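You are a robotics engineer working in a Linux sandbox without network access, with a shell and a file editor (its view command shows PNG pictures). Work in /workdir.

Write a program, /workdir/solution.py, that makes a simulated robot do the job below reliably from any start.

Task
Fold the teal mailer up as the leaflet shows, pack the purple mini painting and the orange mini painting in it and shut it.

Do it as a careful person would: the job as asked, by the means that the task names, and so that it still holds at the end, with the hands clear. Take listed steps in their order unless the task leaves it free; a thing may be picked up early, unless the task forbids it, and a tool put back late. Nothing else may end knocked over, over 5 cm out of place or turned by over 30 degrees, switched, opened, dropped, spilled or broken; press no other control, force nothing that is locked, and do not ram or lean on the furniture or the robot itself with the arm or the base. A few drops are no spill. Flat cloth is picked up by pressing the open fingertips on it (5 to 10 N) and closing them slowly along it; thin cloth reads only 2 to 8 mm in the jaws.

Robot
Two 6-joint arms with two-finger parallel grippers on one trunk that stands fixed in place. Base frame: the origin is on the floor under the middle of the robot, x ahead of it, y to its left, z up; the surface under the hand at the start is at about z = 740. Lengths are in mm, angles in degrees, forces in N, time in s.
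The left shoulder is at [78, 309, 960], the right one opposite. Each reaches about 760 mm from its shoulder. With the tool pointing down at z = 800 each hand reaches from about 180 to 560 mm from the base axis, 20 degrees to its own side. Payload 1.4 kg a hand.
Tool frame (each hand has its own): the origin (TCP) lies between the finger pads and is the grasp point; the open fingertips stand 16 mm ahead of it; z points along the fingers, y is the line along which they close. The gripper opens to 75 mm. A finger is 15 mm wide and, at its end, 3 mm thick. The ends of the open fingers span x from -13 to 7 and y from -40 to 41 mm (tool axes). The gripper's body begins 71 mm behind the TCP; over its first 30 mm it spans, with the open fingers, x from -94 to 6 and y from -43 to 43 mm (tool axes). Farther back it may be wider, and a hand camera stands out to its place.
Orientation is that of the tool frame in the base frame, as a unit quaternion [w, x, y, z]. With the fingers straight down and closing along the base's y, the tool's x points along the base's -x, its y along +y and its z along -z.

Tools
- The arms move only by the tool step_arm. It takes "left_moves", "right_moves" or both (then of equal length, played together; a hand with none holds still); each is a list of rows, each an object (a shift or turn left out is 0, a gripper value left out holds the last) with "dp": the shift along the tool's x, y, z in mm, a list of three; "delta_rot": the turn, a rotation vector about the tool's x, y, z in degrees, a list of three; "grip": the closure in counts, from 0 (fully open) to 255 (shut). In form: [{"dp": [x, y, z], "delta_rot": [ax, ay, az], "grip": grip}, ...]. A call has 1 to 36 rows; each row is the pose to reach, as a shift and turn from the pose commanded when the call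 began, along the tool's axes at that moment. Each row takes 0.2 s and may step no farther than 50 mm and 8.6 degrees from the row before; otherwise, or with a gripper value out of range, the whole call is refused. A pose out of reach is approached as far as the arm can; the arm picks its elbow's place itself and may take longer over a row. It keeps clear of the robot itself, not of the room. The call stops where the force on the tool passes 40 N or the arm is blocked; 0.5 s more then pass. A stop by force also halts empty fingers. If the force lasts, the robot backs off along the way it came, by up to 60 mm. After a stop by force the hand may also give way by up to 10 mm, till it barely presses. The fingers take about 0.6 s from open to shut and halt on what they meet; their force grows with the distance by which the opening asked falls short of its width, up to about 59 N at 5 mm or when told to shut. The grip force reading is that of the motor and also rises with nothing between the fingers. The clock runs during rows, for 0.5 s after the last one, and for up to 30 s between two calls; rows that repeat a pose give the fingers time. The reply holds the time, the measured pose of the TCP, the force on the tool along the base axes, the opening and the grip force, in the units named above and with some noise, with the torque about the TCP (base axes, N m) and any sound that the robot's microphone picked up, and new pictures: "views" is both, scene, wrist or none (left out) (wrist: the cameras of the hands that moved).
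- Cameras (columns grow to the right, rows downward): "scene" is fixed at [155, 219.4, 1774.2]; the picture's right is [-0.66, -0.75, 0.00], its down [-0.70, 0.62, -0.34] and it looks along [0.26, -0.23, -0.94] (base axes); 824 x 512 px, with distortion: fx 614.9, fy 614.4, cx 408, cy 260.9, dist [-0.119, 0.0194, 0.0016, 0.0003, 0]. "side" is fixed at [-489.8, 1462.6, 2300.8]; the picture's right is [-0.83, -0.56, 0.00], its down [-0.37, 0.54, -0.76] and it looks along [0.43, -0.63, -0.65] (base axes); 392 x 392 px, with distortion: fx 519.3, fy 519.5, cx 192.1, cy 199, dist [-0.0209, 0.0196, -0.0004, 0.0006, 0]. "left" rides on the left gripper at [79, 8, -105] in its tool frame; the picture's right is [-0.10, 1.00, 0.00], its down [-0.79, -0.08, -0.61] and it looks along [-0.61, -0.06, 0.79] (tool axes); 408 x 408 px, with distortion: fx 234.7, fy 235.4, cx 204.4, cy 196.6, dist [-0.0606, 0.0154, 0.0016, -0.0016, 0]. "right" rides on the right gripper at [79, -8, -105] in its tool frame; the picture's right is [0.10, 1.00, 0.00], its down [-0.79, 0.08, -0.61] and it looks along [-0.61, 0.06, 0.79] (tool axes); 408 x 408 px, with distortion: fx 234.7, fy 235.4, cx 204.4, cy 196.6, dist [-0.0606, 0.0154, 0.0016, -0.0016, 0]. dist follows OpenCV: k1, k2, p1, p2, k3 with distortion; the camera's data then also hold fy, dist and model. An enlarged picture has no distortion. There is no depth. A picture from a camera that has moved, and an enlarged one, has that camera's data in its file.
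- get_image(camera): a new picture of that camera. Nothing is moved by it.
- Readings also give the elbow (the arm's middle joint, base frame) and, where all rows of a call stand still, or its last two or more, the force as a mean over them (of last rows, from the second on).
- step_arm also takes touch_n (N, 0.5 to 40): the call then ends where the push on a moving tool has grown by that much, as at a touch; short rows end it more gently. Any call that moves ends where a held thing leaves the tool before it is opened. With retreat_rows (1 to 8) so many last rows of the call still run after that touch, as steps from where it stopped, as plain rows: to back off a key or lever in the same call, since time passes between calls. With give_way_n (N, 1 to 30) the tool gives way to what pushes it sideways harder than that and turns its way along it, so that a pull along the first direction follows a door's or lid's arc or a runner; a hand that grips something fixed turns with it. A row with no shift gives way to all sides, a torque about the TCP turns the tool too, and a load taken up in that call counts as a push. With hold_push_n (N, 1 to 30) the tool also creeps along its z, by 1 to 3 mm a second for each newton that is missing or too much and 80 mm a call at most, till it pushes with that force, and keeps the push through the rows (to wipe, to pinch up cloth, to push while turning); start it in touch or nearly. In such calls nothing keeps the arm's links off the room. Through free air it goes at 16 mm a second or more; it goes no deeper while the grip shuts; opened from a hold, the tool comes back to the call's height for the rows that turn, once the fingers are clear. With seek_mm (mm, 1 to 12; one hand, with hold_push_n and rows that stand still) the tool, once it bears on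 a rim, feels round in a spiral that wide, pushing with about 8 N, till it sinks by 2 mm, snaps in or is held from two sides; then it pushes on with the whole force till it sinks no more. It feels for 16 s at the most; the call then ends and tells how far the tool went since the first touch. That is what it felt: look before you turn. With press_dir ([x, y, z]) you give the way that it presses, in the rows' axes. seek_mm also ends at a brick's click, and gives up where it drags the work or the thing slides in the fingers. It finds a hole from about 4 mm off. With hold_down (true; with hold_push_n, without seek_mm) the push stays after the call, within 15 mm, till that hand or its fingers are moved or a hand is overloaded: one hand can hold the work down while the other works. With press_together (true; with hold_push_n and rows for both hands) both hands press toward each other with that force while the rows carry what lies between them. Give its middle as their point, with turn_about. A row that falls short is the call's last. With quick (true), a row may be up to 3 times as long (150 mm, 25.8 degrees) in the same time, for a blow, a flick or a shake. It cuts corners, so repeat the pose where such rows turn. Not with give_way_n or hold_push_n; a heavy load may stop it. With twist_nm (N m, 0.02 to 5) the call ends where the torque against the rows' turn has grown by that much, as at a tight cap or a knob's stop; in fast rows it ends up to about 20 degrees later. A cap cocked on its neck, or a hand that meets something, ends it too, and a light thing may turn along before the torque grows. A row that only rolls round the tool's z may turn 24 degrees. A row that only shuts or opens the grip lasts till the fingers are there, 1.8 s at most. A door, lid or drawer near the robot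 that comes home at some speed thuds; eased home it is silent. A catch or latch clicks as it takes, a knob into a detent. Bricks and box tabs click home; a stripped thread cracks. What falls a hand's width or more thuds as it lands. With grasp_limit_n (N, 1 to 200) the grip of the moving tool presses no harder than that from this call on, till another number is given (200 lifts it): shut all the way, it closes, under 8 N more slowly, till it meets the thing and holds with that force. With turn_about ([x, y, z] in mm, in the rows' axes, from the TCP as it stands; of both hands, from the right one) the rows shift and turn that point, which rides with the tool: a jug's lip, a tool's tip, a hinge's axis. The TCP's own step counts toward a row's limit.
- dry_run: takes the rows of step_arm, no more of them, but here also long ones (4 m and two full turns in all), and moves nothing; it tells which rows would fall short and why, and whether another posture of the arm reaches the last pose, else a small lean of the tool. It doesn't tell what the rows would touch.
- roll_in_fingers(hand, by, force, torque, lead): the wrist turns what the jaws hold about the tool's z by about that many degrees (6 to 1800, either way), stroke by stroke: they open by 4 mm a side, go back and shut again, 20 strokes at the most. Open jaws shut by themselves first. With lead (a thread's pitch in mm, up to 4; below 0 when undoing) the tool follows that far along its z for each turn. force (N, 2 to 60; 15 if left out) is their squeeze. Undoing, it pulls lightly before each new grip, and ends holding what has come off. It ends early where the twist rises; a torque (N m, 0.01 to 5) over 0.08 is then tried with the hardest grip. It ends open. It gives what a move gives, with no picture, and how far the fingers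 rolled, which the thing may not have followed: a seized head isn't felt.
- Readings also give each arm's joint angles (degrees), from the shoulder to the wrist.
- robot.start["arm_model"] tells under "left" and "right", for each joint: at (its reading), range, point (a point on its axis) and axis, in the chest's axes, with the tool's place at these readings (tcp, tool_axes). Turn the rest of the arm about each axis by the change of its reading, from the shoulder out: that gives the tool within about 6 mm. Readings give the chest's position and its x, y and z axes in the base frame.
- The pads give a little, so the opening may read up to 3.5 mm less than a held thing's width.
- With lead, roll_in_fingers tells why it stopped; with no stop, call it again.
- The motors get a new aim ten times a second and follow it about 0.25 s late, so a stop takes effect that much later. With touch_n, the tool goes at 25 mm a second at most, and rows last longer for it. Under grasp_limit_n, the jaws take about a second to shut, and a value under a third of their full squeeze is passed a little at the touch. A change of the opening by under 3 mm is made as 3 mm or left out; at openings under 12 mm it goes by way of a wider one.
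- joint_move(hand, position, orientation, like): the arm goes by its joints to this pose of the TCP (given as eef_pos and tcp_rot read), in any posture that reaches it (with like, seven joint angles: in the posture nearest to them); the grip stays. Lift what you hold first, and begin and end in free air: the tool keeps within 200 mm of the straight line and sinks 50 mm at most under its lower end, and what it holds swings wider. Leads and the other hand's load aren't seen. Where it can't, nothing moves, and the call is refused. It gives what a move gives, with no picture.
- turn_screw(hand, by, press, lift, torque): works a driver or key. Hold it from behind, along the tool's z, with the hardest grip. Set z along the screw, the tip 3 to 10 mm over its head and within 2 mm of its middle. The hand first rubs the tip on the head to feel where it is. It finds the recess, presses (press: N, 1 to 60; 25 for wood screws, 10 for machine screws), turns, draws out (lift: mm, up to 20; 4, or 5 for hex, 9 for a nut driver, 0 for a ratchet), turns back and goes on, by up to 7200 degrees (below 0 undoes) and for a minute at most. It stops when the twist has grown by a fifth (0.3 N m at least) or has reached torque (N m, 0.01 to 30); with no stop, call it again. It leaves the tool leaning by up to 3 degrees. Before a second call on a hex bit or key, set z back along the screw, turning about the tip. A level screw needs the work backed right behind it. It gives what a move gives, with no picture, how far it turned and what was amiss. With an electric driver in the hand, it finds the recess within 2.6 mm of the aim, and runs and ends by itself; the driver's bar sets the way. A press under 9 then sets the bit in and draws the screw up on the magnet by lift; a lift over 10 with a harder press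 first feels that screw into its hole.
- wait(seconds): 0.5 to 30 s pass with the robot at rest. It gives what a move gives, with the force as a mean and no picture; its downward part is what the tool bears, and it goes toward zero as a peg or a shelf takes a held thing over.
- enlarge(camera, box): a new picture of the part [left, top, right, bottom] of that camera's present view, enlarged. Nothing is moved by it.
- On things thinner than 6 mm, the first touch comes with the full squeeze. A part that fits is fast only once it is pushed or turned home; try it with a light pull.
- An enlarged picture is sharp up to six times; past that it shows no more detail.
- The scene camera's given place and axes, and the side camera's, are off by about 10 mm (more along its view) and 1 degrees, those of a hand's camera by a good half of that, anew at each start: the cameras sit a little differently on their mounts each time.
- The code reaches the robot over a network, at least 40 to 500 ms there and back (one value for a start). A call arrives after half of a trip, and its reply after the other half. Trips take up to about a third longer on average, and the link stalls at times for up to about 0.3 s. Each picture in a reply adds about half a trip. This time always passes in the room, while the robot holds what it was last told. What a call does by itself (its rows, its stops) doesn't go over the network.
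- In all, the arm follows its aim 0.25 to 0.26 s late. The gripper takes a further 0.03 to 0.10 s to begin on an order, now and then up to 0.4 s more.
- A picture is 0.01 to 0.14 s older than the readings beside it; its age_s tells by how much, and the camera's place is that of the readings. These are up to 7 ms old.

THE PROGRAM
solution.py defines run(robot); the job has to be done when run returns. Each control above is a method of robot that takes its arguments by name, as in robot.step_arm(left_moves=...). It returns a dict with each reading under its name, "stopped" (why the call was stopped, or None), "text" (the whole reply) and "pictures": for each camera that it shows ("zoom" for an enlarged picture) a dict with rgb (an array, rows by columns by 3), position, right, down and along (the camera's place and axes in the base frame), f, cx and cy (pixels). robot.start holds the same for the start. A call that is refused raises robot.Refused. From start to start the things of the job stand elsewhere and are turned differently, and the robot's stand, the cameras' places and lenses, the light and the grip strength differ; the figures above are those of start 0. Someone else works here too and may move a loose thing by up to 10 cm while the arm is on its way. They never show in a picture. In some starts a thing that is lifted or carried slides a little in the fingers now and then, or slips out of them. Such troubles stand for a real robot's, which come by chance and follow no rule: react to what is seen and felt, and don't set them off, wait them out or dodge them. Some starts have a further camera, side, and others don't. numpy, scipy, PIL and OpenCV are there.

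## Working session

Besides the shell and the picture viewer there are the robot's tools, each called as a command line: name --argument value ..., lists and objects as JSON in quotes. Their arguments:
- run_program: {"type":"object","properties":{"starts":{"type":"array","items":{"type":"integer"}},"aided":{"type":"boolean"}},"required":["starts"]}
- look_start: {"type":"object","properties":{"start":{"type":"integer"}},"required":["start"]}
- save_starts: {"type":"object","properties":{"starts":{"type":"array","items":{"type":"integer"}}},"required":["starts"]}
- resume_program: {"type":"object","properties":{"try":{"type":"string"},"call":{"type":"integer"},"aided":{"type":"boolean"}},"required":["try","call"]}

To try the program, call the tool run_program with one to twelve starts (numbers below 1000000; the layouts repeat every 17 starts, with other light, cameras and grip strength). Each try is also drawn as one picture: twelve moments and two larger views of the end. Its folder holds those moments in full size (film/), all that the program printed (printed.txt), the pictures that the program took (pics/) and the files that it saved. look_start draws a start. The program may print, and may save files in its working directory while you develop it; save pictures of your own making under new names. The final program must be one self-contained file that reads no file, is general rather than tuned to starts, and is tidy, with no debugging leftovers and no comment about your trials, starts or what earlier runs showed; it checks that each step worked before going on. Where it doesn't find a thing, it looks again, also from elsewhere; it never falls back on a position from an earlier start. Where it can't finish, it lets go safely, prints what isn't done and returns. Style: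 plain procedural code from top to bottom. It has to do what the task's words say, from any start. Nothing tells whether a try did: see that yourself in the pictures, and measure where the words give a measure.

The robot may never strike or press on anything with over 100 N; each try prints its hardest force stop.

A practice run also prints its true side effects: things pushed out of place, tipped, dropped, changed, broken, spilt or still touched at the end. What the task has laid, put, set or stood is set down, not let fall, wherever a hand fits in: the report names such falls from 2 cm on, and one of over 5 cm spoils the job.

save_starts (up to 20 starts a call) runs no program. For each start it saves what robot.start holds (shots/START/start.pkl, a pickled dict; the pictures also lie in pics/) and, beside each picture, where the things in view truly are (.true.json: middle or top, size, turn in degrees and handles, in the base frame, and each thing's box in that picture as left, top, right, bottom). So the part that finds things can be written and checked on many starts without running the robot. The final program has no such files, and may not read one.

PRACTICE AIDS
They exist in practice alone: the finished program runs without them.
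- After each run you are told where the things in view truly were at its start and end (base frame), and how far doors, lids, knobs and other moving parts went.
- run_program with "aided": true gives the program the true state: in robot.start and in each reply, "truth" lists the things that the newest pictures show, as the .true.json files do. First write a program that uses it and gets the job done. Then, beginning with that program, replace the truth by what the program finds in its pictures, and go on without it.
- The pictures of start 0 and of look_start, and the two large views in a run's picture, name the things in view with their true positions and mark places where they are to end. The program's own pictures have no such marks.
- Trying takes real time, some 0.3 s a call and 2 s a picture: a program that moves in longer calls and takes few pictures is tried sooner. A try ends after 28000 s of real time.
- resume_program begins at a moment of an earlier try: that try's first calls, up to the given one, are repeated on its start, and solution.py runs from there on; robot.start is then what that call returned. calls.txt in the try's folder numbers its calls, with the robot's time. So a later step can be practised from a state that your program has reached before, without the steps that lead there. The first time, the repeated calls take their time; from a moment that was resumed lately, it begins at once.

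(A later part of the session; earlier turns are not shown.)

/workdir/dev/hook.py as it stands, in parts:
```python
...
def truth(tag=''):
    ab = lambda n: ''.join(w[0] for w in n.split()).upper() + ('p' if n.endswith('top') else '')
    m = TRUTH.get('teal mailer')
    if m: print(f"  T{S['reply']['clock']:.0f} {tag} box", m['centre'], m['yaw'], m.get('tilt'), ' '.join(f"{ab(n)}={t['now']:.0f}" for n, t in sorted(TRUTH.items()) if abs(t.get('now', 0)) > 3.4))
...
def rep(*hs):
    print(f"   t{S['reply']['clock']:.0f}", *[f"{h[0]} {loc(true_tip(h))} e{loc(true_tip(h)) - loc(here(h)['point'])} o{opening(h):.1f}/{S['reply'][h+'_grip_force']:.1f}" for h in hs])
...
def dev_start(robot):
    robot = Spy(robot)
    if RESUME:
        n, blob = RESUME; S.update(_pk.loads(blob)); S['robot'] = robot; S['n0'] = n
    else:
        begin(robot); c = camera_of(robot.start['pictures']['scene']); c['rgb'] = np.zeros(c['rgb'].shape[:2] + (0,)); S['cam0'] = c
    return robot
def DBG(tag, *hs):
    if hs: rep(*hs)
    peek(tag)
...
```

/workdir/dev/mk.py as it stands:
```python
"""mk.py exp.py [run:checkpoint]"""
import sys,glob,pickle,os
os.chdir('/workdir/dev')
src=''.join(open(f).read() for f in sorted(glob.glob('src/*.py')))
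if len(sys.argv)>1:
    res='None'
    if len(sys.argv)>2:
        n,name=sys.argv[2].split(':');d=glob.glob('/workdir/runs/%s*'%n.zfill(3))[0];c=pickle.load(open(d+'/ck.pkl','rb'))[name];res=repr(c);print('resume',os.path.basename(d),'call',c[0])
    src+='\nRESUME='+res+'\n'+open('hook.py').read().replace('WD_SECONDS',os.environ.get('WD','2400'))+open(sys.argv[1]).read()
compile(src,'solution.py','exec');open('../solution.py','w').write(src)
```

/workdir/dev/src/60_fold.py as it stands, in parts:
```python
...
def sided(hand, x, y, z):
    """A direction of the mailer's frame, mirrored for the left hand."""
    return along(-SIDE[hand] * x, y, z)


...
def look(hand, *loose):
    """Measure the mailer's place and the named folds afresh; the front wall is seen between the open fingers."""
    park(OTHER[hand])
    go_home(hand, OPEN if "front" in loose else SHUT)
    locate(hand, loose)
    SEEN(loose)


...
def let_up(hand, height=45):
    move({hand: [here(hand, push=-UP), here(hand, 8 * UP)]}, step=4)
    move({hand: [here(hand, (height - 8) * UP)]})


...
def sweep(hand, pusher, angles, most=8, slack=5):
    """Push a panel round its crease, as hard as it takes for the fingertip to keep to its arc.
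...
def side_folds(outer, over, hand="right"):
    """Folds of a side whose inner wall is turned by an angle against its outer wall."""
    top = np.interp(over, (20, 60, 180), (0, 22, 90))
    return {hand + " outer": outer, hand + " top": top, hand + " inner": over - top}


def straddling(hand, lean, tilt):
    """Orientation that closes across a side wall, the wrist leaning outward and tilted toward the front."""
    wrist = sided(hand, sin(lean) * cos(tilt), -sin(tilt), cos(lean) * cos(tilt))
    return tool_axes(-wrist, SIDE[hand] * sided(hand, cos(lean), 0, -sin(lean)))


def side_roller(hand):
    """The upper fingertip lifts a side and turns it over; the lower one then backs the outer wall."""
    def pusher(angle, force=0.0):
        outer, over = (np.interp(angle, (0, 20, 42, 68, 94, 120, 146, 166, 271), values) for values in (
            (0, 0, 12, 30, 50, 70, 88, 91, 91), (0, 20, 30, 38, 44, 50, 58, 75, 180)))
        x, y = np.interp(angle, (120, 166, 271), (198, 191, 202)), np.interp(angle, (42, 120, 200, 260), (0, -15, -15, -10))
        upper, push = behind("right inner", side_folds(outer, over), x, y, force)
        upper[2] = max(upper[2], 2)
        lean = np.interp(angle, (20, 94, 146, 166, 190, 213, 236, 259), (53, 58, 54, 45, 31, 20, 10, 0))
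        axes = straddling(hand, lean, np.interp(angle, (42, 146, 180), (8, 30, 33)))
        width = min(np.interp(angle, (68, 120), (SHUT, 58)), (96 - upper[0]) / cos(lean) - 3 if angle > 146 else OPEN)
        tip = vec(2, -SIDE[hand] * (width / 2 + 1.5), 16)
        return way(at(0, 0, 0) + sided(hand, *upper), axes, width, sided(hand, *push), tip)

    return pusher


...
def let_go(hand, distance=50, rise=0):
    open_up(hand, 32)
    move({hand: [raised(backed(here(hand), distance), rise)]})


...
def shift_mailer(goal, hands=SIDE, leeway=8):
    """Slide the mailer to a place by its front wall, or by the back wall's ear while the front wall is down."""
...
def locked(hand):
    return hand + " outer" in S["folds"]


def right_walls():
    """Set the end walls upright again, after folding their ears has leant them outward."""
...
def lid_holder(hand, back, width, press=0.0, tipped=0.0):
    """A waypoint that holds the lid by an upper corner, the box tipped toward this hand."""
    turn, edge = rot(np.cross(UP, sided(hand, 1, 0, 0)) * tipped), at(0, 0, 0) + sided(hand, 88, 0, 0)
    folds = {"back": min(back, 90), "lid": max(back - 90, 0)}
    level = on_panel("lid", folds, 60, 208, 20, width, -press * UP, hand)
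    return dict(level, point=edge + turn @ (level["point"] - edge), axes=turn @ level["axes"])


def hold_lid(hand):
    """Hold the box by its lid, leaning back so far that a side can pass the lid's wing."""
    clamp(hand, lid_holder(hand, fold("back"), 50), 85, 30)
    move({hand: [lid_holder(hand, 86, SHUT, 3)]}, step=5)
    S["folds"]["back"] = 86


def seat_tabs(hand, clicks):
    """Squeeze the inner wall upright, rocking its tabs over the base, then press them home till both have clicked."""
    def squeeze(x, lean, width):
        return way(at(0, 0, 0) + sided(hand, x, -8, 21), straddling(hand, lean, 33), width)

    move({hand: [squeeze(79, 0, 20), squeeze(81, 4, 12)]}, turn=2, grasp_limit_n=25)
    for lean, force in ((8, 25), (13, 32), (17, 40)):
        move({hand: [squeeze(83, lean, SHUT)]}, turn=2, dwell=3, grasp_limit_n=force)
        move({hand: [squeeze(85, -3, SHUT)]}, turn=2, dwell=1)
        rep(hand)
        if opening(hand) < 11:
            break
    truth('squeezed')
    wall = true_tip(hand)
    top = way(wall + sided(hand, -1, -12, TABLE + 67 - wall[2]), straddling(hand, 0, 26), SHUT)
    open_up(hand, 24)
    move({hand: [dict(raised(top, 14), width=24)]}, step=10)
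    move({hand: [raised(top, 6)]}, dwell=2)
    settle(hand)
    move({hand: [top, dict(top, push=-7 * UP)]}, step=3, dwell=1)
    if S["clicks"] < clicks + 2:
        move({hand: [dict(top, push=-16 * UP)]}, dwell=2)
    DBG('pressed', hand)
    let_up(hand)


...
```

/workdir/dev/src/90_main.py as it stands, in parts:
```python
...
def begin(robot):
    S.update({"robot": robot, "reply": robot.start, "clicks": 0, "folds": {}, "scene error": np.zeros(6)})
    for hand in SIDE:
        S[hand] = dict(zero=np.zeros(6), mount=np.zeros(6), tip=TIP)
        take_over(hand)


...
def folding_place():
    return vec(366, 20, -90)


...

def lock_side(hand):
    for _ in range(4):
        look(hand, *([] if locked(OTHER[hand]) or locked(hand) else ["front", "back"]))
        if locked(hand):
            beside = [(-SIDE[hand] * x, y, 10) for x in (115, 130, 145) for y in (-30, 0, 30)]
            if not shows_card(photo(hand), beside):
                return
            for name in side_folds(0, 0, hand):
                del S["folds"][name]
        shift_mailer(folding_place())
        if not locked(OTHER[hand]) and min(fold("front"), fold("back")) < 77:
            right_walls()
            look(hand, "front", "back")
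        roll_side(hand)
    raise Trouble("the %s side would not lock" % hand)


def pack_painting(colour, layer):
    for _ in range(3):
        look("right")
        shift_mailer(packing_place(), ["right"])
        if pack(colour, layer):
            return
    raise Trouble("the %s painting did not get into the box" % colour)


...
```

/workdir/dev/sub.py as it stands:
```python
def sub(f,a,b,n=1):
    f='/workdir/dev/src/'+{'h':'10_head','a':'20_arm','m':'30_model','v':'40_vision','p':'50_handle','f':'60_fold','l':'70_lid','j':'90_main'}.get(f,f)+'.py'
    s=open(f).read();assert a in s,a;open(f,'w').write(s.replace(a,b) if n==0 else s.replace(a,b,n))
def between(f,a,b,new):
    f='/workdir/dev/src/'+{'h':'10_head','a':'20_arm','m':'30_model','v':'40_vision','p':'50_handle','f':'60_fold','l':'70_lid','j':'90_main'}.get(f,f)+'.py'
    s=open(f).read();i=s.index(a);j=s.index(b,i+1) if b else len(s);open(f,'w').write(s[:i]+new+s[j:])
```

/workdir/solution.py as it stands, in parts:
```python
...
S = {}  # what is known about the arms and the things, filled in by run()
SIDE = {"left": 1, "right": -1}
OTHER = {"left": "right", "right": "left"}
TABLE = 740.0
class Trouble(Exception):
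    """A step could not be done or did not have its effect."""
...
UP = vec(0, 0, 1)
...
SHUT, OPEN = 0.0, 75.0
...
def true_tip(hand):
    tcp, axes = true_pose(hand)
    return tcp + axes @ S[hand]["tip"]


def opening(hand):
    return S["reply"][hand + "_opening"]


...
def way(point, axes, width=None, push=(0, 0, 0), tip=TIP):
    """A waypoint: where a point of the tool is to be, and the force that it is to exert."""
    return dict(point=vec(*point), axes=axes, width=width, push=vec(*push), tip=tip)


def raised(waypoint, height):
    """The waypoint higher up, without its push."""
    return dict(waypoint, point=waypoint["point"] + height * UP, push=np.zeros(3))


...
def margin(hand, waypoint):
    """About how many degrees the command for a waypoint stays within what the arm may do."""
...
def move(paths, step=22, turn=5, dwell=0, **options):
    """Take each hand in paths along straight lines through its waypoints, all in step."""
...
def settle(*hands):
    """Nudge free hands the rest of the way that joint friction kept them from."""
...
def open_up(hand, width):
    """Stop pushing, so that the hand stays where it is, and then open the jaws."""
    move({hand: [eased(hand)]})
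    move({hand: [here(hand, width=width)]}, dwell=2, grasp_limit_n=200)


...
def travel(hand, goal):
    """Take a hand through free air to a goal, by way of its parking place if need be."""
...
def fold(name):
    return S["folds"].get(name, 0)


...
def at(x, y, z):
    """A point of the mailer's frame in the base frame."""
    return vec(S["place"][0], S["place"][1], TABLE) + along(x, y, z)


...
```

```bash
cd /workdir/dev; cat src/40_vision*
```

```text
# ---------------------------------------------------------------- seeing

def camera_of(picture):
    u, _, v = np.linalg.svd(np.column_stack([picture["right"], picture["down"], picture["along"]]))
    return dict(position=vec(*picture["position"]), axes=u @ v, rgb=picture["rgb"].astype(np.float32),
                focal=vec(picture["f"], picture.get("fy", picture["f"])), centre=vec(picture["cx"], picture["cy"]),
                dist=picture.get("dist", [0] * 5))


def shifted(camera, change):
    """The camera turned about and shifted along its own axes."""
    return dict(camera, axes=camera["axes"] @ rot(change[:3]), position=camera["position"] + camera["axes"] @ change[3:])


def mounted(camera, hand, zero, mount):
    """A hand's camera where it truly is, given the joints' zero offsets and the mount's error."""
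    tcp, axes = arm_pose(hand, camera["joints"] + zero)[:2]
    position, turn = camera["in_tool"]
    return shifted(dict(camera, position=tcp + axes @ position, axes=axes @ turn), mount)


def photo(name):
    """A new picture with the best known place of its camera."""
    camera = camera_of(S["robot"].get_image(camera=name)["pictures"][name])
    if name == "scene":
        return shifted(camera, S["scene error"])
    tcp, axes = read_pose(name)
    camera.update(joints=read_joints(name), in_tool=(axes.T @ (camera["position"] - tcp), axes.T @ camera["axes"]))
    return mounted(camera, name, S[name]["zero"], S[name]["mount"])


def project(camera, points):
    """Pixels of points; those behind or far beside the camera land well outside the picture."""
    local = (points - camera["position"]) @ camera["axes"]
    depth = np.maximum(local[..., 2], 5)
    x, y = local[..., 0] / depth, local[..., 1] / depth
    k1, k2, p1, p2 = camera["dist"][:4]
    r2 = np.minimum(x * x + y * y, 2)
    scale, xy = 1 + k1 * r2 + k2 * r2 * r2, np.clip(x * y, -1, 1)
    bent = np.stack([x * scale + 2 * p1 * xy + p2 * (r2 + 2 * np.minimum(x * x, 2)),
                     y * scale + 2 * p2 * xy + p1 * (r2 + 2 * np.minimum(y * y, 2))], -1)
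    return camera["centre"] + camera["focal"] * bent


def sample(image, pixels):
    pixels = pixels.astype(np.float32)
    return cv2.remap(image, pixels[..., 0], pixels[..., 1], cv2.INTER_LINEAR)


def tealness(rgb):
    return (rgb[..., 1] - rgb[..., 0]) / (rgb[..., 1] + rgb[..., 0] + 20)


def card_vote(rgb):
    """1 where a pixel shows teal card, -1 where it shows something else, 0 where it is too dark to tell."""
    return np.where(tealness(rgb) > .12, 1, np.where(rgb[..., 0] > 80, -1, 0)).astype(np.float32)


def table_grid(centre, reach, cell, height=0):
    """Points of a level plane as a picture whose rows go along x and whose columns go along y."""
    steps = np.arange(-reach, reach + 1, cell)
    x, y = np.meshgrid(centre[0] + steps, centre[1] + steps, indexing="ij")
    return np.stack([x, y, np.full(x.shape, TABLE + height)], -1)


def silhouette(camera, frames):
    mask = np.zeros(camera["rgb"].shape[:2], np.uint8)
    for name, (axes, shift) in frames.items():
        corners = vec(*PANELS[name][3])
        steps = np.linspace(corners, np.roll(corners, -1, 0), 4, endpoint=False, axis=1).reshape(-1, 2)
        for z in (0, 2 * HALF):
            pixels = project(camera, np.c_[steps, np.full(len(steps), z)] @ axes.T + shift)
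            cv2.fillPoly(mask, [np.round(pixels * 8).astype(np.int32)], 255, shift=3)
    return mask


def search_mailer(camera, place, folds, reach, turns):
    """The place within reach of a guess, and among the given turns, where the mailer's shape fits best."""
    cell, size = 5, 300
    seen = card_vote(sample(camera["rgb"], project(camera, table_grid(place, size + reach, cell, 3))))
    above = dict(camera, rgb=np.zeros((400, 400)), axes=DOWN, focal=vec(1, 1) * .5 * (camera["position"][2] - TABLE),
                 centre=vec(200, 200) + .5 * (place[:2] - camera["position"][:2]) * (1, -1), dist=[0] * 5)
    pixels = project(above, table_grid(place, size, cell, 3))
    best = -np.inf, place
    for turn in turns:
        shape = sample(silhouette(above, panel_frames(place + (0, 0, turn), folds)), pixels) / np.float32(255)
        score = cv2.matchTemplate(seen, 1.5 * shape - .5 * cv2.dilate(shape, np.ones((9, 9))), cv2.TM_CCORR)
        i, j = np.unravel_index(score.argmax(), score.shape)
        best = max(best, (score[i, j] / shape.sum(), place + (i * cell - reach, j * cell - reach, turn)),
                   key=lambda pair: pair[0])
    return best


def rim_pixels(camera, name, axes, shift):
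    """Where the middle of a panel's rim lies in a picture, and the directions across it, outward."""
    points, normals = EDGES[name]
    middle, onward, outward = (project(camera, flat @ axes.T + shift)
                               for flat in (points, points + np.cross(UP, normals), points + normals))
    across = (onward - middle)[:, ::-1] * (1, -1)
    across /= np.linalg.norm(across, axis=1)[:, None] + 1e-9
    return middle, across * np.sign(((outward - middle) * across).sum(1))[:, None]


def match_outline(camera, place, folds, reach):
    """Find the mailer's rim against its background within reach pixels of where the model has it."""
    frames = panel_frames(place, folds)
    mask = silhouette(camera, frames)
    offsets = np.arange(-reach - 6, reach + 6.1, .5)
    matches, expected = {}, 0
    for name, (axes, shift) in frames.items():
        middle, across = rim_pixels(camera, name, axes, shift)
        upper = project(camera, (EDGES[name][0] + UP) @ axes.T + shift)
        points = EDGES[name][0] + np.sign(((upper - middle) * across).sum(1))[:, None] * HALF * UP
        pixels = project(camera, points @ axes.T + shift)
        rim = (sample(mask, (pixels + 2 * across)[None])[0] < 60) & (sample(mask, (pixels - 2 * across)[None])[0] > 200)
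        if not rim.any():
            continue
        points, pixels, across = points[rim], pixels[rim], across[rim]
        rgb = sample(camera["rgb"], pixels[:, None] + across[:, None] * offsets[None, :, None])
        teal, red = tealness(rgb), rgb[..., 0]
        plausible = (np.maximum(teal[:, :-24], teal[:, 6:-18]) > .12) & (teal[:, 18:-6] < .02) & (red[:, 18:-6] > 70)
        rise = red[:, 14:-10] - red[:, 10:-14]
        peak = np.clip(np.where(plausible, rise, 0).argmax(1), 1, rise.shape[1] - 2)
        row = np.arange(len(peak))
        before, top, after = (rise[row, peak + k] for k in (-1, 0, 1))
        found = offsets[12 + peak] + np.clip(.25 * (before - after) / np.minimum(before - 2 * top + after, -1e-3), -.3, .3)
        good = plausible[row, peak] & (top > 15)
        expected += len(points)
        if good.any():
            matches[name] = points[good], (pixels + across * found[:, None])[good], across[good]
    return matches, expected


def misfit(camera, place, folds, matches):
    """Distance in pixels of each matched rim point from the model."""
    frames = panel_frames(place, folds)
    points = np.vstack([m[0] @ frames[name][0].T + frames[name][1] for name, m in matches.items()])
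    found, across = (np.vstack([m[k] for m in matches.values()]) for k in (1, 2))
    return ((project(camera, points) - found) * across).sum(1)


def fit_outline(model, values, weights, reaches=(24, 14, 8, 4, 3)):
    """Adjust values till model(values) = (camera, place, folds) fits the picture.

    Returns the values, the matches, and the number and share of rim points that agree.
    """
    prior = vec(*values)
    for reach in reaches:
        matches, expected = match_outline(*model(values), reach)
        if sum(len(m[0]) for m in matches.values()) < 15:
            return prior, {}, 0, 0
        values = least_squares(lambda v: np.r_[misfit(*model(v), matches), (v - prior) * weights], values,
                               loss="cauchy", f_scale=reach / 5, x_scale=1.0, max_nfev=12).x
    agree = (abs(misfit(*model(values), matches)) < 1).sum()
    return values, matches, agree, agree / expected


def fit_camera(camera, place):
    """Where a camera stands, judged by the flat blank at a given place."""
    rough = search_mailer(camera, place, {}, 60, range(-12, 13, 4))[1]
    turn = rot([0, 0, place[2] - rough[2]])
    camera = dict(camera, axes=turn @ camera["axes"],
                  position=turn @ (camera["position"] - vec(*rough[:2], 0)) + vec(*place[:2], 0))
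    change, matches, agree, share = fit_outline(lambda v: (shifted(camera, v), place, {}), np.zeros(6), .02)
    return shifted(camera, change), matches, agree, share


def calibration_views(hand, count):
    """Safe poses, as unlike as can be, from which the hand's camera sees the blank."""
    random = np.random.default_rng(0)
    views = []
    for _ in range(2500):
        point = vec(random.uniform(300, 480), SIDE[hand] * random.uniform(-60, 260), TABLE + random.uniform(70, 150))
        side = random.uniform(0, 360)
        axes = rot(vec(cos(side), sin(side), 0) * random.uniform(0, 50)) @ rot(UP * random.uniform(-90, 90)) @ DOWN
        lens, sight, wrist = point + axes @ vec(77, 0, -121), axes @ vec(-.61, 0, .79), point + axes @ vec(-46, 0, -182)
        if sight[2] > -.55 or lens[2] < TABLE + 140 or min(lens[0], wrist[0] - 40) < 220 or wrist[1] < -300:
            continue
        q, spare = arm_joints(hand, point - axes @ TIP, axes)
        off = np.linalg.norm(lens + sight * (TABLE - lens[2]) / sight[2] - at(0, 40, 0))
        if spare > 12:
            views.append((off, q, way(point, axes, OPEN)))
    parked = hand_balls(OTHER[hand], parking(OTHER[hand]), OPEN)
    views = [view for view in sorted(views, key=lambda view: view[0])[:200] if arm_gap(hand_balls(hand, view[2], OPEN), parked) > 25]
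    views = views[:max(3 * count, sum(view[0] < 110 for view in views))]
    chosen = views[:1]
    while len(chosen) < count:
        chosen.append(max(views, key=lambda view: min(np.linalg.norm((view[1] - c[1]) * (2, 1, 1, 1, 1.5, .7)) for c in chosen)))
    return [view[2] for view in sorted(chosen, key=lambda view: view[1][5])]


def calibrate():
    """Find the joints' zero offsets and the cameras' mounts from pictures of the flat blank.

    Returns the pictures, or none if they don't agree, as when the blank was moved meanwhile.
    """
    shots = []
    for hand in SIDE:
        for view in calibration_views(hand, 9):
            travel(hand, view)
            camera = photo(hand)
            _, matches, agree, share = fit_camera(camera, S["place"])
            if agree > 100 and share > .45:
                shots.append((hand, camera, matches))
        park(hand)
    if min(sum(shot[0] == hand for shot in shots) for hand in SIDE) < 5:
        return []

    def errors(v):
        own = {"left": v[:12], "right": v[12:24]}
        return np.concatenate([misfit(mounted(camera, hand, own[hand][:6], own[hand][6:]), S["place"] + v[24:], {}, matches)
                               for hand, camera, matches in shots])

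    weights = np.r_[np.tile([10, 10, 10, 2, 2, 2, 10, 10, 10, 1, 1, 1], 2), 0, 0, 0]
    v = least_squares(lambda v: np.r_[errors(v), v * weights], np.zeros(27), loss="soft_l1", f_scale=3, max_nfev=20).x
    if np.percentile(abs(errors(v)), 90) > 1.5:
        return []
    S["left"].update(zero=v[:6], mount=v[6:12])
    S["right"].update(zero=v[12:18], mount=v[18:24])
    S["place"] = S["place"] + v[24:]
    for hand in SIDE:
        S[hand]["pose"] = true_pose(hand)
    return [mounted(camera, hand, S[hand]["zero"], S[hand]["mount"]) for hand, camera, _ in shots]


def overviews():
    """Pictures from all three cameras, with the hands parked."""
    park("left", "right")
    return [photo(name) for name in ("left", "right", "scene")]


def find_blank():
    """Find the flat blank anywhere on the table."""
    for _ in range(3):
        found = [(*search_mailer(camera, vec(380, 100, 0), {}, 300, range(-180, 180, 6)), camera) for camera in overviews()]
        score, S["place"], _ = max(found, key=lambda entry: entry[0])
        if score > .5:
            return
        for hand in SIDE:
            travel(hand, way((330, 60 * SIDE[hand], 960), DOWN, OPEN))
            score, S["place"] = search_mailer(photo(hand), vec(380, 100, 0), {}, 300, range(-180, 180, 6))
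            park(hand)
            if score > .5:
                return
    raise Trouble("the flat mailer was not found")


def measure_table(cameras):
    """The table's near edge, its right edge, and how far ahead it is free."""
    cell = 5
    grid = table_grid((450, -50), 600, cell)
    xs, ys = grid[:, 0, 0], grid[0, :, 1]
    blank = np.zeros(grid.shape[:2], np.uint8)
    for name, (axes, shift) in panel_frames(S["place"], {}).items():
        corners = np.pad(vec(*PANELS[name][3]), ((0, 0), (0, 1))) @ axes.T + shift
        cv2.fillPoly(blank, [np.int32((corners[:, 1::-1] - (ys[0], xs[0])) / cell)], 1)
    beside = cv2.dilate(blank, np.ones((13, 13))) > cv2.dilate(blank, np.ones((7, 7)))
    free = blank > 0
    for camera in cameras:
        rgb = sample(camera["rgb"], project(camera, grid))
        tint = np.log((rgb[..., ::2] + 5) / (rgb[..., 1:2] + 5))
        lit = (rgb[..., 0] > 80) & (tint[..., 1] < -.1) & (tint[..., 0] > -.05)
        if (lit & beside).sum() > 50:
            free |= lit & (np.linalg.norm(tint - np.median(tint[lit & beside], 0), axis=-1) < .09)
        free |= (paint_mask(rgb, "purple") | paint_mask(rgb, "orange")) & (grid[..., 0] > 450)
    free = cv2.morphologyEx(free.astype(np.uint8), cv2.MORPH_CLOSE, np.ones((5, 5)))
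    free = cv2.morphologyEx(free, cv2.MORPH_OPEN, np.ones((5, 5))) > 0
    middle = free[:, (ys > -130) & (ys < 190)]
    near = xs[np.argmax(middle.mean(1) > .3)]
    far = xs[np.argmax(((middle.mean(1) < .75) & (xs > 560)) | (xs > 850))]
    right = ys[np.argmax(free[(xs > near + 60) & (xs < 560)].mean(0) > .25)]
    S["table"] = dict(near=near, far=far, right=right)


def hangs_on(name, ancestor):
    return name is not None and (name == ancestor or hangs_on(PANELS[name][0], ancestor))


def scan_fold(camera, name):
    """The angle of a fold at which the teal faces that it moves end where the picture's teal ends."""
    teal, votes = np.clip(tealness(camera["rgb"]) / .25, 0, 1), card_vote(camera["rgb"])

    def score(angle):
        frames = panel_frames(S["place"], dict(S["folds"], **{name: angle}))
        total = .02 * votes[silhouette(camera, frames) > 0].sum() - .03 * abs(angle - fold(name))
        for part, (axes, shift) in frames.items():
            if hangs_on(part, name):
                facing = np.sign((camera["position"] - shift) @ axes[:, 2])
                pixels, across = rim_pixels(camera, part, axes, shift + facing * HALF * axes[:, 2])
                total += (sample(teal, (pixels - 1.5 * across)[None]) - sample(teal, (pixels + 1.5 * across)[None])).sum()
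        return total

    return float(max(range(-6, 111), key=score))


def fit_mailer(camera, loose):
    """Fit the mailer's place and the loose folds to a picture; True if that explains it."""
    def model(v):
        return camera, v[:3], dict(S["folds"], **dict(zip(loose, v[3:])))

    before = S["place"], dict(S["folds"])
    values = np.r_[S["place"], [fold(name) for name in loose]]
    values, _, agree, share = fit_outline(model, values, np.r_[.1, .1, .2, np.full(len(loose), .05)])
    S["place"] = values[:3]
    if loose and agree >= 40:
        for name in loose:
            S["folds"][name] = scan_fold(camera, name)
        S["place"], _, agree, share = fit_outline(lambda v: (camera, v, S["folds"]), S["place"], vec(.1, .1, .2), (6, 3))
    if agree < 40 or share < .3:
        S["place"], S["folds"] = before
        return False
    return True


def shows_card(camera, points):
    """Whether a camera sees teal card at most of the given points of the mailer's frame."""
    pixels = project(camera, vec(*(at(*point) for point in points)))
    return card_vote(sample(camera["rgb"], pixels[None])).mean() > 0


def locate(hand, loose=()):
    """Bring the mailer's place up to date from a hand's camera, looking from elsewhere if need be."""
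    near = photo(hand)
    if fit_mailer(near, loose):
        return
    last, cameras = S["place"], (near, photo("scene"))
    for reach, turns in ((120, range(-40, 41, 5)), (250, range(-180, 180, 6))):
        for camera in cameras:
            S["place"] = search_mailer(camera, last, S["folds"], reach, turns)[1]
            if fit_mailer(camera, loose):
                return
    S["place"] = last
    raise Trouble("the mailer was not found")


# ---------------------------------------------------------------- the paintings

PAINTING = vec(102, 51, 18)
CORNERS = vec(*[(x, y, z) for x in (-.5, .5) for y in (-.5, .5) for z in (0, 1)]) * PAINTING


def paint_mask(rgb, colour):
    red, green, blue = np.moveaxis(cv2.GaussianBlur(rgb, (0, 0), .7) + 8, -1, 0)
    if colour == "purple":
        return (blue > 1.13 * green) & (red > .98 * green) & (blue - green > 9)
    return (red > 1.36 * green) & (red > 1.7 * blue) & (red > 70)


def see_painting(camera, colour, height=0):
    """Place (x, y, turn) of a painting that lies at a height, and its misfit in mm; None if not in view."""
    mask = paint_mask(camera["rgb"], colour).astype(np.uint8)
    grid = table_grid((400, -60), 480, 3, height + PAINTING[2] / 2)
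    pixels = project(camera, grid)
    flat = cv2.morphologyEx(sample(mask, pixels), cv2.MORPH_CLOSE, np.ones((7, 7)))
    flat[grid[..., 0] < S["table"]["near"] - 60] = 0
    count, labels, stats, _ = cv2.connectedComponentsWithStats(flat)
    if count < 2 or stats[1:, 4].max() < 200:
        return None
    blob = labels == 1 + stats[1:, 4].argmax()
    (x, y), _, turn = cv2.minAreaRect(grid[blob][:, :2].astype(np.float32))
    region = np.zeros_like(mask)
    cv2.fillConvexPoly(region, cv2.convexHull(np.int32(pixels[cv2.dilate(blob.astype(np.uint8), np.ones((5, 5))) > 0])), 1)
    ways = np.array([(cos(a), sin(a)) for a in range(0, 360, 10)]).T
    spots = np.argwhere(mask & region)[:, ::-1]
    extent = (spots @ ways).max(0)
    beyond = sample(camera["rgb"], (spots[(spots @ ways).argmax(0)] + 4 * ways.T)[None])[0]
    hidden = np.ptp(beyond, axis=1) < .18 * beyond.max(1) + 3
    scale = np.linalg.norm(camera["position"] - (x, y, TABLE)) / camera["focal"][0]

    def errors(v):
        """Where the robot or the picture's edge hides a side, the painting may reach farther than it is seen to."""
        corners = CORNERS @ rot([0, 0, v[2]]).T + (v[0], v[1], TABLE + height)
        excess = ((project(camera, corners) @ ways).max(0) - extent) * scale
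        return np.where(hidden & (excess > 0), .01 * excess, excess)

    fit = min((least_squares(errors, [x, y, turn + quarter], loss="soft_l1", f_scale=1.5) for quarter in (0, 90)),
              key=lambda result: result.cost)
    return fit.x, np.sqrt(np.mean(fit.fun ** 2)) + 20 * max(0, hidden.mean() - .55)
```

```bash
cd /workdir/dev; cat sub.py; rm -f ../solution.py; python3 - <<'EOF'
from sub import *
between('f','def seat_tabs(hand, clicks):',None,'') if False else None
s=open('src/60_fold.py').read()
i=s.index('def seat_tabs(hand, clicks):')
s=s[:i]+'''def side_grip(hand, x, lean, width, press=0.0):
    """A waypoint with a rolled side between the jaws, low down."""
    return way(at(0, 0, 0) + sided(hand, x, -8, 21), straddling(hand, lean, 33), width, -press * UP)


def seat_tabs(hand):
    """Squeeze a rolled side and rock it: outward that lifts its tabs over the base, inward it drives them into their slots."""
    clicks = S["clicks"]
    move({hand: [side_grip(hand, 79, 0, 20), side_grip(hand, 81, 4, 12)]}, turn=2, grasp_limit_n=25)
    for lean, force in ((8, 25), (13, 32), (17, 40)):
        move({hand: [side_grip(hand, 83, lean, SHUT)]}, turn=2, dwell=3, grasp_limit_n=force)
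        move({hand: [side_grip(hand, 85, -3, SHUT)]}, turn=2, dwell=1)
        rep(hand)
        if opening(hand) < 11:
            break
    truth('squeezed')
    for _ in range(3):
        move({hand: [side_grip(hand, 86, -15, SHUT, 8)]}, turn=2, dwell=2, grasp_limit_n=40)
        DBG('rocked', hand)
        if S["clicks"] >= clicks + 2:
            break
        move({hand: [side_grip(hand, 86, -15, 18, 2), side_grip(hand, 85, -7, 14), side_grip(hand, 85, 0, 13)]}, turn=2)
        move({hand: [side_grip(hand, 85, 0, SHUT)]}, dwell=3)
    move({hand: [side_grip(hand, 85, 0, SHUT)]}, turn=3, dwell=1)


def press_side(hand):
    """Let go of a side and press on its top, which sets its tabs deeper."""
    wall = true_tip(hand)
    top = way(wall + sided(hand, 0, -10, TABLE + 67 - wall[2]), straddling(hand, 0, 26), SHUT)
    force = next((force for force in (19, 16, 13) if margin(hand, dict(top, push=-force * UP)) > .5), 10)
    open_up(hand, 24)
    move({hand: [dict(raised(top, 14), width=24)]}, step=10)
    move({hand: [raised(top, 6)]}, dwell=2)
    settle(hand)
    move({hand: [top, dict(top, push=-5 * UP)]}, step=3, dwell=1)
    if true_tip(hand)[2] > TABLE + 60:
        move({hand: [dict(top, push=-force * UP)]}, dwell=2)
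    DBG('pressed %d' % force, hand)
    let_up(hand)


def raise_side(hand):
    """Tip the box by its lid so that a finger gets under a side, and lift that till its inner wall has passed the lid's wing."""
    holder, roller = OTHER[hand], side_roller(hand)

    def low(x, z):
        return dict(roller(0), point=at(0, 0, 0) + sided(hand, x, 0, z))

    travel(hand, low(240, 40))
    hold_lid(holder)
    move({hand: [low(238, 6)], holder: [lid_holder(holder, 86, SHUT, 0, 7)]}, step=8, turn=2)
    settle(hand)
    DBG('tipped', holder)
    move({hand: [low(203, 5)]}, step=6)
    move({hand: [roller(34, .5)], holder: [lid_holder(holder, 86, SHUT, 1)]}, step=5, turn=2)
    move({holder: [lid_holder(holder, 86, SHUT, 6)]})
    S["folds"].update(side_folds(15, 20, hand))
    sweep(hand, roller, np.linspace(46, 152, 10), most=6, slack=0)
    DBG('passed', hand)


def roll_side(hand):
    """Raise a side, roll its inner wall over the ears and lock its tabs in the base, from whatever state it is in."""
    holder, clicks = OTHER[hand], S["clicks"]
    rolled, sprung = fold(hand + " outer") > 75, fold(hand + " inner") > 45
    roller = side_roller(hand, 91 if sprung else 96)
    if rolled or sprung:
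        entry = side_grip(hand, 76, 0, 40) if rolled else roller(152)
        travel(hand, dict(entry, point=entry["point"] + sided(hand, *((0, -10, 65) if rolled else (55, 0, -15)))))
        hold_lid(holder)
        move({hand: [entry], holder: [lid_holder(holder, 86, SHUT, 6)]}, step=6)
        DBG('entered', hand)
    else:
        raise_side(hand)
    move({holder: [lid_holder(holder, 90 if locked(holder) else 94, SHUT, 6)]}, step=5)
    if not rolled:
        sweep(hand, roller, np.linspace(164, 200, 4), most=5, slack=0)
        S["folds"].update(side_folds(50, 107, hand))
        sweep(hand, roller, np.linspace(212, 259, 5), most=5, slack=0)
        DBG('rolled', hand)
    try:
        seat_tabs(hand)
        press_side(hand)
    finally:
        if S["clicks"] > clicks:
            S["locked"].add(hand)
            S["folds"].update(side_folds(90, 180, hand), front=88, back=90)
    let_go(holder, 85)
    DBG('rest')
'''
open('src/60_fold.py','w').write(s)
sub('f','''def side_roller(hand):
    """The upper fingertip lifts a side and turns it over; the lower one then backs the outer wall."""''','''def side_roller(hand, backing=96):
    """The upper fingertip lifts a side and turns it over; the lower one then backs the outer wall, at a distance from the middle."""''')
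sub('f','(96 - upper[0])','(backing - upper[0])')
sub('f','''    return hand + " outer" in S["folds"]''','''    return hand in S["locked"]''')
sub('j','''"clicks": 0, "folds": {},''','''"clicks": 0, "folds": {}, "locked": set(),''')
between('j','def lock_side(hand):','def pack_painting','''def lock_side(hand):
    outer = hand + " outer"
    for _ in range(5):
        look(hand, *([] if S["locked"] else ["front", "back"]), *([outer] if outer in S["folds"] else []))
        if fold(outer) > 75:
            S["folds"].update(side_folds(90, 180, hand))
            if locked(hand):
                return
        elif fold(hand + " inner") > 45:
            S["folds"].update(side_folds(fold(outer), 107, hand))
            S["locked"].discard(hand)
        shift_mailer(folding_place())
        if not S["locked"] and min(fold("front"), fold("back")) < 77:
            right_walls()
            look(hand, "front", "back")
        roll_side(hand)
    raise Trouble("the %s side would not lock" % hand)


''')
sub('v','(250, range(-180, 180, 6))):\n        for camera in cameras:','(250, range(-78, 79, 6))):\n        for camera in cameras:')
EOF
grep -n "def lock_side" -A22 src/90_main.py; grep -n "locked" src/*.py
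python3 - <<'EOF'
s=open('/workdir/dev/hook.py').read()
s=s.replace("S['robot'] = robot; S['n0'] = n\n","S['robot'] = robot; S['n0'] = n; S.setdefault('locked', {h for h in SIDE if h + ' outer' in S['folds']})\n")
open('/workdir/dev/hook.py','w').write(s)
EOF
cat > x1.py <<'EOF'
VERBOSE=True; LAST=10
EOF
python3 mk.py x1.py 088_start40:s8
```

```text
def sub(f,a,b,n=1):
    f='/workdir/dev/src/'+{'h':'10_head','a':'20_arm','m':'30_model','v':'40_vision','p':'50_handle','f':'60_fold','l':'70_lid','j':'90_main'}.get(f,f)+'.py'
    s=open(f).read();assert a in s,a;open(f,'w').write(s.replace(a,b) if n==0 else s.replace(a,b,n))
def between(f,a,b,new):
    f='/workdir/dev/src/'+{'h':'10_head','a':'20_arm','m':'30_model','v':'40_vision','p':'50_handle','f':'60_fold','l':'70_lid','j':'90_main'}.get(f,f)+'.py'
    s=open(f).read();i=s.index(a);j=s.index(b,i+1) if b else len(s);open(f,'w').write(s[:i]+new+s[j:])
104:def lock_side(hand):
105-    outer = hand + " outer"
106-    for _ in range(5):
107-        look(hand, *([] if S["locked"] else ["front", "back"]), *([outer] if outer in S["folds"] else []))
108-        if fold(outer) > 75:
109-            S["folds"].update(side_folds(90, 180, hand))
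110-            if locked(hand):
111-                return
112-        elif fold(hand + " inner") > 45:
113-            S["folds"].update(side_folds(fold(outer), 107, hand))
114-            S["locked"].discard(hand)
115-        shift_mailer(folding_place())
116-        if not S["locked"] and min(fold("front"), fold("back")) < 77:
117-            right_walls()
118-            look(hand, "front", "back")
119-        roll_side(hand)
120-    raise Trouble("the %s side would not lock" % hand)
121-
122-
123-def pack_painting(colour, layer):
124-    for _ in range(3):
125-        look("right")
126-        shift_mailer(packing_place(), ["right"])
src/60_fold.py:385:        look(hand, *([] if locked("right") else ["front", "back"]))
src/60_fold.py:389:def locked(hand):
src/60_fold.py:390:    return hand in S["locked"]
src/60_fold.py:499:    move({holder: [lid_holder(holder, 90 if locked(holder) else 94, SHUT, 6)]}, step=5)
src/60_fold.py:510:            S["locked"].add(hand)
src/90_main.py:4:    S.update({"robot": robot, "reply": robot.start, "clicks": 0, "folds": {}, "locked": set(), "scene error": np.zeros(6)})
src/90_main.py:107:        look(hand, *([] if S["locked"] else ["front", "back"]), *([outer] if outer in S["folds"] else []))
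src/90_main.py:110:            if locked(hand):
src/90_main.py:114:            S["locked"].discard(hand)
src/90_main.py:116:        if not S["locked"] and min(fold("front"), fold("back")) < 77:
resume 088_start40 call 548
```

resume_program --try "088_start40" --call 548 --aided true

```text
start 40: the program ran to its end; ended at 1474 s after 145 calls; force stops 0; side effects: none; picture: runs/094_start40/film.png
truly, at the start (base frame, mm): teal mailer middle [454.0, 139.0, 741.0], turned 49.0 degrees; purple mini painting middle [551.0, -137.0, 749.0], turned 64.0 degrees; teal mailer inside top [451.0, 141.0, 743.0], turned 49.0 degrees; orange mini painting middle [407.0, -123.0, 749.0], turned 76.0 degrees; teal mailer left inner wall middle [330.0, -4.0, 741.0], turned to 0.0 degrees (shut 90.0, open 0.0); teal mailer left wall top middle [352.0, 22.0, 741.0], turned to 0.0 degrees (shut 90.0, open 0.0); teal mailer tuck flap middle [260.0, 308.0, 741.0], turned to -0.0 degrees (shut 90.0, open 0.0); teal mailer left outer wall middle [375.0, 48.0, 741.0], turned to -0.0 degrees (shut 90.0, open 0.0); teal mailer right lid wing middle [388.0, 329.0, 741.0], turned to 0.0 degrees (shut 90.0, open 0.0); teal mailer left front ear middle [447.0, -1.0, 741.0], turned to -0.0 degrees (shut 90.0, open 0.0); teal mailer left back ear middle [317.0, 113.0, 741.0], turned to 0.0 degrees (shut 90.0, open 0.0); teal mailer lid middle [323.0, 253.0, 741.0], turned to -0.0 degrees (shut 90.0, open 0.0); teal mailer left lid wing middle [256.0, 178.0, 741.0], turned to 0.0 degrees (shut 90.0, open 0.0); teal mailer right back ear middle [461.0, 279.0, 741.0], turned to 0.0 degrees (shut 90.0, open 0.0); teal mailer back wall middle [388.0, 197.0, 741.0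], turned to -0.0 degrees (shut 90.0, open 0.0); teal mailer front wall middle [520.0, 81.0, 741.0], turned to 0.0 degrees (shut 90.0, open 0.0)
truly, at the end (base frame, mm): teal mailer middle [402.0, 28.0, 741.0], turned -91.0 degrees; purple mini painting middle [332.0, -333.0, 749.0], turned 0.0 degrees; teal mailer inside top [406.0, 28.0, 743.0], turned -91.0 degrees; orange mini painting middle [526.0, -335.0, 749.0], turned 0.0 degrees; teal mailer right lid wing middle [457.0, -73.0, 860.0], turned to -7.9 degrees (shut 90.0, open 0.0); teal mailer right wall top middle [400.0, -57.0, 805.0], turned to 86.9 degrees (shut 90.0, open 0.0); teal mailer left lid wing middle [458.0, 127.0, 860.0], turned to 1.2 degrees (shut 90.0, open 0.0); teal mailer right front ear middle [368.0, -56.0, 772.0], turned to 89.5 degrees (shut 90.0, open 0.0); teal mailer left wall top middle [404.0, 113.0, 804.0], turned to 93.7 degrees (shut 90.0, open 0.0); teal mailer right outer wall middle [399.0, -60.0, 773.0], turned to 89.6 degrees (shut 90.0, open 0.0); teal mailer right inner wall middle [400.0, -53.0, 774.0], turned to 92.5 degrees (shut 90.0, open 0.0); teal mailer left front ear middle [372.0, 114.0, 772.0], turned to 89.5 degrees (shut 90.0, open 0.0); teal mailer right back ear middle [431.0, -58.0, 772.0], turned to 89.5 degrees (shut 90.0, open 0.0); teal mailer left outer wall middle [404.0, 117.0, 773.0], turned to 89.6 degrees (shut 90.0, open 0.0); teal mailer left inner wall middle [403.0, 109.0, 773.0], turned to 85.6 degrees (shut 90.0, open 0.0); teal mailer left back ear middle [435.0, 112.0, 772.0], turned to 89.5 degrees (shut 90.0, open 0.0)
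truly, parts that move: teal mailer left inner wall turns from 90 (shut) to 0 (open) degrees: 0 at the start, 0 to 106.7 on the way, 85.6 at the end; teal mailer left wall top turns from 90 (shut) to 0 (open) degrees: 0 at the start, 0 to 99.5 on the way, 93.7 at the end; teal mailer tuck flap turns from 90 (shut) to 0 (open) degrees: -0 at the start, -1.4 to -0 on the way, -0.8 at the end; teal mailer left outer wall turns from 90 (shut) to 0 (open) degrees: -0 at the start, -0.1 to 90.5 on the way, 89.6 at the end; teal mailer right lid wing turns from 90 (shut) to 0 (open) degrees: 0 at the start, -26.8 to 0.2 on the way, -7.9 at the end; teal mailer left front ear turns from 90 (shut) to 0 (open) degrees: -0 at the start, -20.4 to 156.1 on the way, 89.5 at the end; teal mailer left back ear turns from 90 (shut) to 0 (open) degrees: 0 at the start, -6.7 to 161.4 on the way, 89.5 at the end; teal mailer lid turns from 90 (shut) to 0 (open) degrees: -0 at the start, -3 to 12.3 on the way, 1.4 at the end
=90 RFE=90 RIW=92 RLW=-9 ROW=90 RWTp=87
  T1338 rest box [383.0, 26.0, 741.0] -90.0 0 BW=90 FW=88 LBE=94 LFE=91 LOW=6 RBE=90 RFE=90 RIW=92 RLW=-9 ROW=90 RWTp=87
  see [370.2  27.9 -90.1] {'right outer': 89}
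  T1348 seen box [383.0, 26.0, 741.0] -90.0 0 BW=90 FW=88 LBE=94 LFE=91 LOW=6 RBE=90 RFE=90 RIW=92 RLW=-9 ROW=90 RWTp=87
== ck s9 628 t1348
===== locking the right side real 1244 cpu 5 
  see [372.4  24.9 -90.2] {}
  T1358 seen box [383.0, 26.0, 741.0] -90.0 0 BW=90 FW=88 LBE=94 LFE=91 RBE=90 RFE=90 RIW=92 RLW=-9 ROW=90 RWTp=87
   t1381 r [ 76.2  70.  148.2] e[-2.6  2.9 -6.7] o2.2/30.7
  T1381 tipped box [392.0, 24.0, 754.0] -91.0 7 BW=90 FW=88 LBE=94 LFE=91 RBE=90 RFE=90 RIW=92 RLW=-4 ROW=90 RWTp=87
[46:F0.7 e2,2,0][58:F0.5 e1,2,1][70:F0.5 e-0,1,-0][81:F0.3 e1,1,1][93:F0.2 e1,-1,1][105:F0.0 e1,-1,1][117:F0.0 e1,-2,-0][128:F0.2 e0,1,2][140:F0.0 e-2,2,-3][152:F0.3 e-1,2,1]   t1403 l [-58.9 -13.2  92.8] e[-0.8  1.8  1.1] o57.6/0.0
  T1403 passed box [388.0, 23.0, 743.0] -90.0 2 BW=90 FW=88 LBE=94 LFE=91 LIW=11 LOW=90 LWTp=44 RBE=90 RFE=90 RIW=92 ROW=90 RWTp=87
[164:F1.0 e1,2,2][176:F1.2 e0,3,2][188:F1.5 e-0,3,2][200:F1.9 e2,2,4][212:F1.2 e3,3,3][224:F1.6 e4,4,5][224:F2.0 e3,4,5][224:F2.3 e3,5,4][236:F2.3 e1,4,3][247:F2.4 e1,1,2][259:F2.7 e3,1,2]   t1420 l [-64.7  -9.6  26.3] e[2.6 0.5 2.2] o25.4/0.9
  T1420 rolled box [389.0, 24.0, 741.0] -91.0 0 BW=89 FW=88 LBE=92 LFE=90 LIW=60 LOW=90 LWTp=99 RBE=90 RFE=90 RIW=92 RLW=-4 ROW=90 RWTp=87
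   t1428 l [-85.9  -9.5  25.7] e[-0.9 -1.5  4.7] o9.4/23.7
  T1428 squeezed box [390.0, 24.0, 741.0] -91.0 0 BW=90 FW=88 LBE=90 LFE=90 LIW=107 LOW=90 LWTp=73 RBE=90 RFE=90 RIW=92 RLW=-4 ROW=90 RWTp=87
  >> heard: click, click
   t1430 l [-80.7  -6.8  25. ] e[5.3 1.2 4. ] o14.4/50.5
  T1430 rocked box [394.0, 18.0, 742.0] -90.0 0 BW=90 FW=88 LBE=90 LFE=90 LIW=92 LOW=90 LWTp=88 RBE=90 RFE=90 RIW=92 ROW=90 RWTp=87
   t1448 l [-81.1 -18.7  65.5] e[ 1.8 -1.7 -1.5] o0.0/38.8
  T1448 pressed 19 box [392.0, 23.0, 741.0] -91.0 0 BW=90 FW=89 LBE=90 LFE=90 LIW=86 LOW=90 LWTp=95 RBE=90 RFE=90 RIW=92 RLW=-4 ROW=90 RWTp=87
  T1459 rest box [402.0, 28.0, 741.0] -91.0 0 BW=90 FW=89 LBE=90 LFE=90 LIW=86 LOW=90 LWTp=94 RBE=90 RFE=90 RIW=92 RLW=-8 ROW=90 RWTp=87
  see [391.7  27.1 -91.7] {'left outer': 91}
  T1469 seen box [402.0, 28.0, 741.0] -91.0 0 BW=90 FW=89 LBE=90 LFE=90 LIW=86 LOW=90 LWTp=94 RBE=90 RFE=90 RIW=92 RLW=-8 ROW=90 RWTp=87
== ck s10 692 t1469
===== locking the left side real 1402 cpu 7 
the mailer is folded, packed and shut
```

```bash
cd /workdir/runs; sed -E 's/ (LBE|LFE|RBE|RFE)=[0-9]+//g' 094_start40/log.txt | head -32 | cut -c1-330; ls 094_start40/pics | head -30
```

```text
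  see [368.8  22.7 -91. ] {'front': 73, 'back': 62}
  T1190 seen box [381.0, 22.0, 742.0] -91.0 0 BW=61 FW=73 RLW=-9
   t1219 r [ 87.   51.1 113.4] e[-2.1  6.  -5.2] o0.0/37.2
  T1219 held box [379.0, 22.0, 743.0] -91.0 2 BW=92 FW=92 L=4 RLW=-7
  see [367.4  22.8 -91. ] {'front': 87, 'back': 79}
  T1238 seen box [380.0, 22.0, 741.0] -91.0 0 BW=81 FW=86 RLW=-9
   t1262 l [-80.1  68.9 151.2] e[-1.2  1.8 -3.7] o2.4/30.7
  T1262 tipped box [378.0, 24.0, 752.0] -90.0 7 BW=84 FW=86 LOW=6 RLW=-9
[46:F1.0 e-4,4,-9][58:F0.1 e-4,4,-6][70:F0.0 e-0,5,-9][81:F0.0 e-1,6,-8][93:F0.0 e-2,5,-7][105:F0.0 e-2,3,-6][117:F0.0 e-3,3,-4][128:F0.0 e-3,5,-6][140:F0.0 e-0,5,-9][152:F0.0 e-2,6,-4]   t1284 r [56.5 -9.2 87.8] e[-1.7  5.8 -3.8] o57.8/0.0
  T1284 passed box [378.0, 25.0, 741.0] -90.0 0 BW=83 FW=85 LOW=6 RIW=11 RLW=-9 ROW=91 RWTp=53
[164:F0.0 e-2,8,-2][176:F0.0 e-3,9,-1][188:F0.0 e-2,9,0][200:F0.0 e-3,9,0][212:F0.0 e-3,10,-1][224:F0.0 e-4,9,2][236:F0.0 e-4,8,3][247:F0.1 e-4,8,3][247:F0.3 e-4,8,2][259:F0.5 e-5,7,3][259:F0.8 e-5,7,4][259:F1.1 e-5,7,3]   t1303 r [62.2 -3.1 27.7] e[-5.1  7.   3.5] o24.5/3.2
  T1303 rolled box [378.0, 25.0, 741.0] -90.0 0 BW=88 FW=86 LOW=6 L=6 RIW=60 RLW=-9 ROW=90 RWTp=99
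   t1310 r [85.  -2.8 26.4] e[0.  5.2 5.4] o9.4/23.7
  T1310 squeezed box [378.0, 25.0, 741.0] -90.0 0 BW=88 FW=86 LOW=6 L=6 RIW=110 RLW=-9 ROW=90 RWTp=70
  >> heard: click, click
   t1313 r [80.5 -3.3 26.1] e[-5.5  4.7  5.1] o15.4/50.2
  T1313 rocked box [380.0, 31.0, 742.0] -92.0 1 BW=88 FW=86 LOW=6 L=7 RIW=93 RLW=-9 ROW=90 RWTp=88
   t1329 r [ 75.1 -14.4  57.1] e[-5.7 -2.6 -9.9] o0.0/38.5
  T1329 pressed 19 box [383.0, 27.0, 741.0] -90.0 0 BW=90 FW=88 LOW=6 L=5 RIW=92 RLW=-9 ROW=90 RWTp=87
  T1338 rest box [383.0, 26.0, 741.0] -90.0 0 BW=90 FW=88 LOW=6 RIW=92 RLW=-9 ROW=90 RWTp=87
  see [370.2  27.9 -90.1] {'right outer': 89}
  T1348 seen box [383.0, 26.0, 741.0] -90.0 0 BW=90 FW=88 LOW=6 RIW=92 RLW=-9 ROW=90 RWTp=87
== ck s9 628 t1348
===== locking the right side real 1244 cpu 5 
  see [372.4  24.9 -90.2] {}
  T1358 seen box [383.0, 26.0, 741.0] -90.0 0 BW=90 FW=88 RIW=92 RLW=-9 ROW=90 RWTp=87
   t1381 r [ 76.2  70.  148.2] e[-2.6  2.9 -6.7] o2.2/30.7
  T1381 tipped box [392.0, 24.0, 754.0] -91.0 7 BW=90 FW=88 RIW=92 RLW=-4 ROW=90 RWTp=87
[46:F0.7 e2,2,0][58:F0.5 e1,2,1][70:F0.5 e-0,1,-0][81:F0.3 e1,1,1][93:F0.2 e1,-1,1][105:F0.0 e1,-1,1][117:F0.0 e1,-2,-0][128:F0.2 e0,1,2][140:F0.0 e-2,2,-3][152:F0.3 e-1,2,1]   t1403 l [-58.9 -13.2  92.8] e[-0.8  1.8  1.1] o57.6/0.0
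  T1403 passed box [388.0, 23.0, 743.0] -90.0 2 BW=90 FW=88 LIW=11 LOW=90 LWTp=44 RIW=92 ROW=90 RWTp=87
[164:F1.0 e1,2,2][176:F1.2 e0,3,2][188:F1.5 e-0,3,2][200:F1.9 e2,2,4][212:F1.2 e3,3,3][224:F1.6 e4,4,5][224:F2.0 e3,4,5][224:F2.3 e3,5,4][236:F2.3 e1,4,3][247:F2.4 e1,1,2][259:F2.7 e3,1,2]   t1420 l [-64.7  -9.6  26.3] e[2.6 0.5 2.2] o25.4/0.9
  T1420 rolled box [389.0, 24.0, 741.0] -91.0 0 BW=89 FW=88 LIW=60 LOW=90 LWTp=99 RIW=92 RLW=-4 ROW=90 RWTp=87
606_left.json
606_left.png
609_right.json
609_right.png
618_zoom.json
618_zoom.png
625_right.json
625_right.png
635_zoom.json
635_zoom.png
650_zoom.json
650_zoom.png
664_zoom.json
664_zoom.png
669_zoom.json
669_zoom.png
679_zoom.json
679_zoom.png
685_zoom.json
685_zoom.png
689_right.json
689_right.png
692_left.json
692_left.png
702_zoom.json
702_zoom.png
716_zoom.json
716_zoom.png
730_zoom.json
730_zoom.png
```

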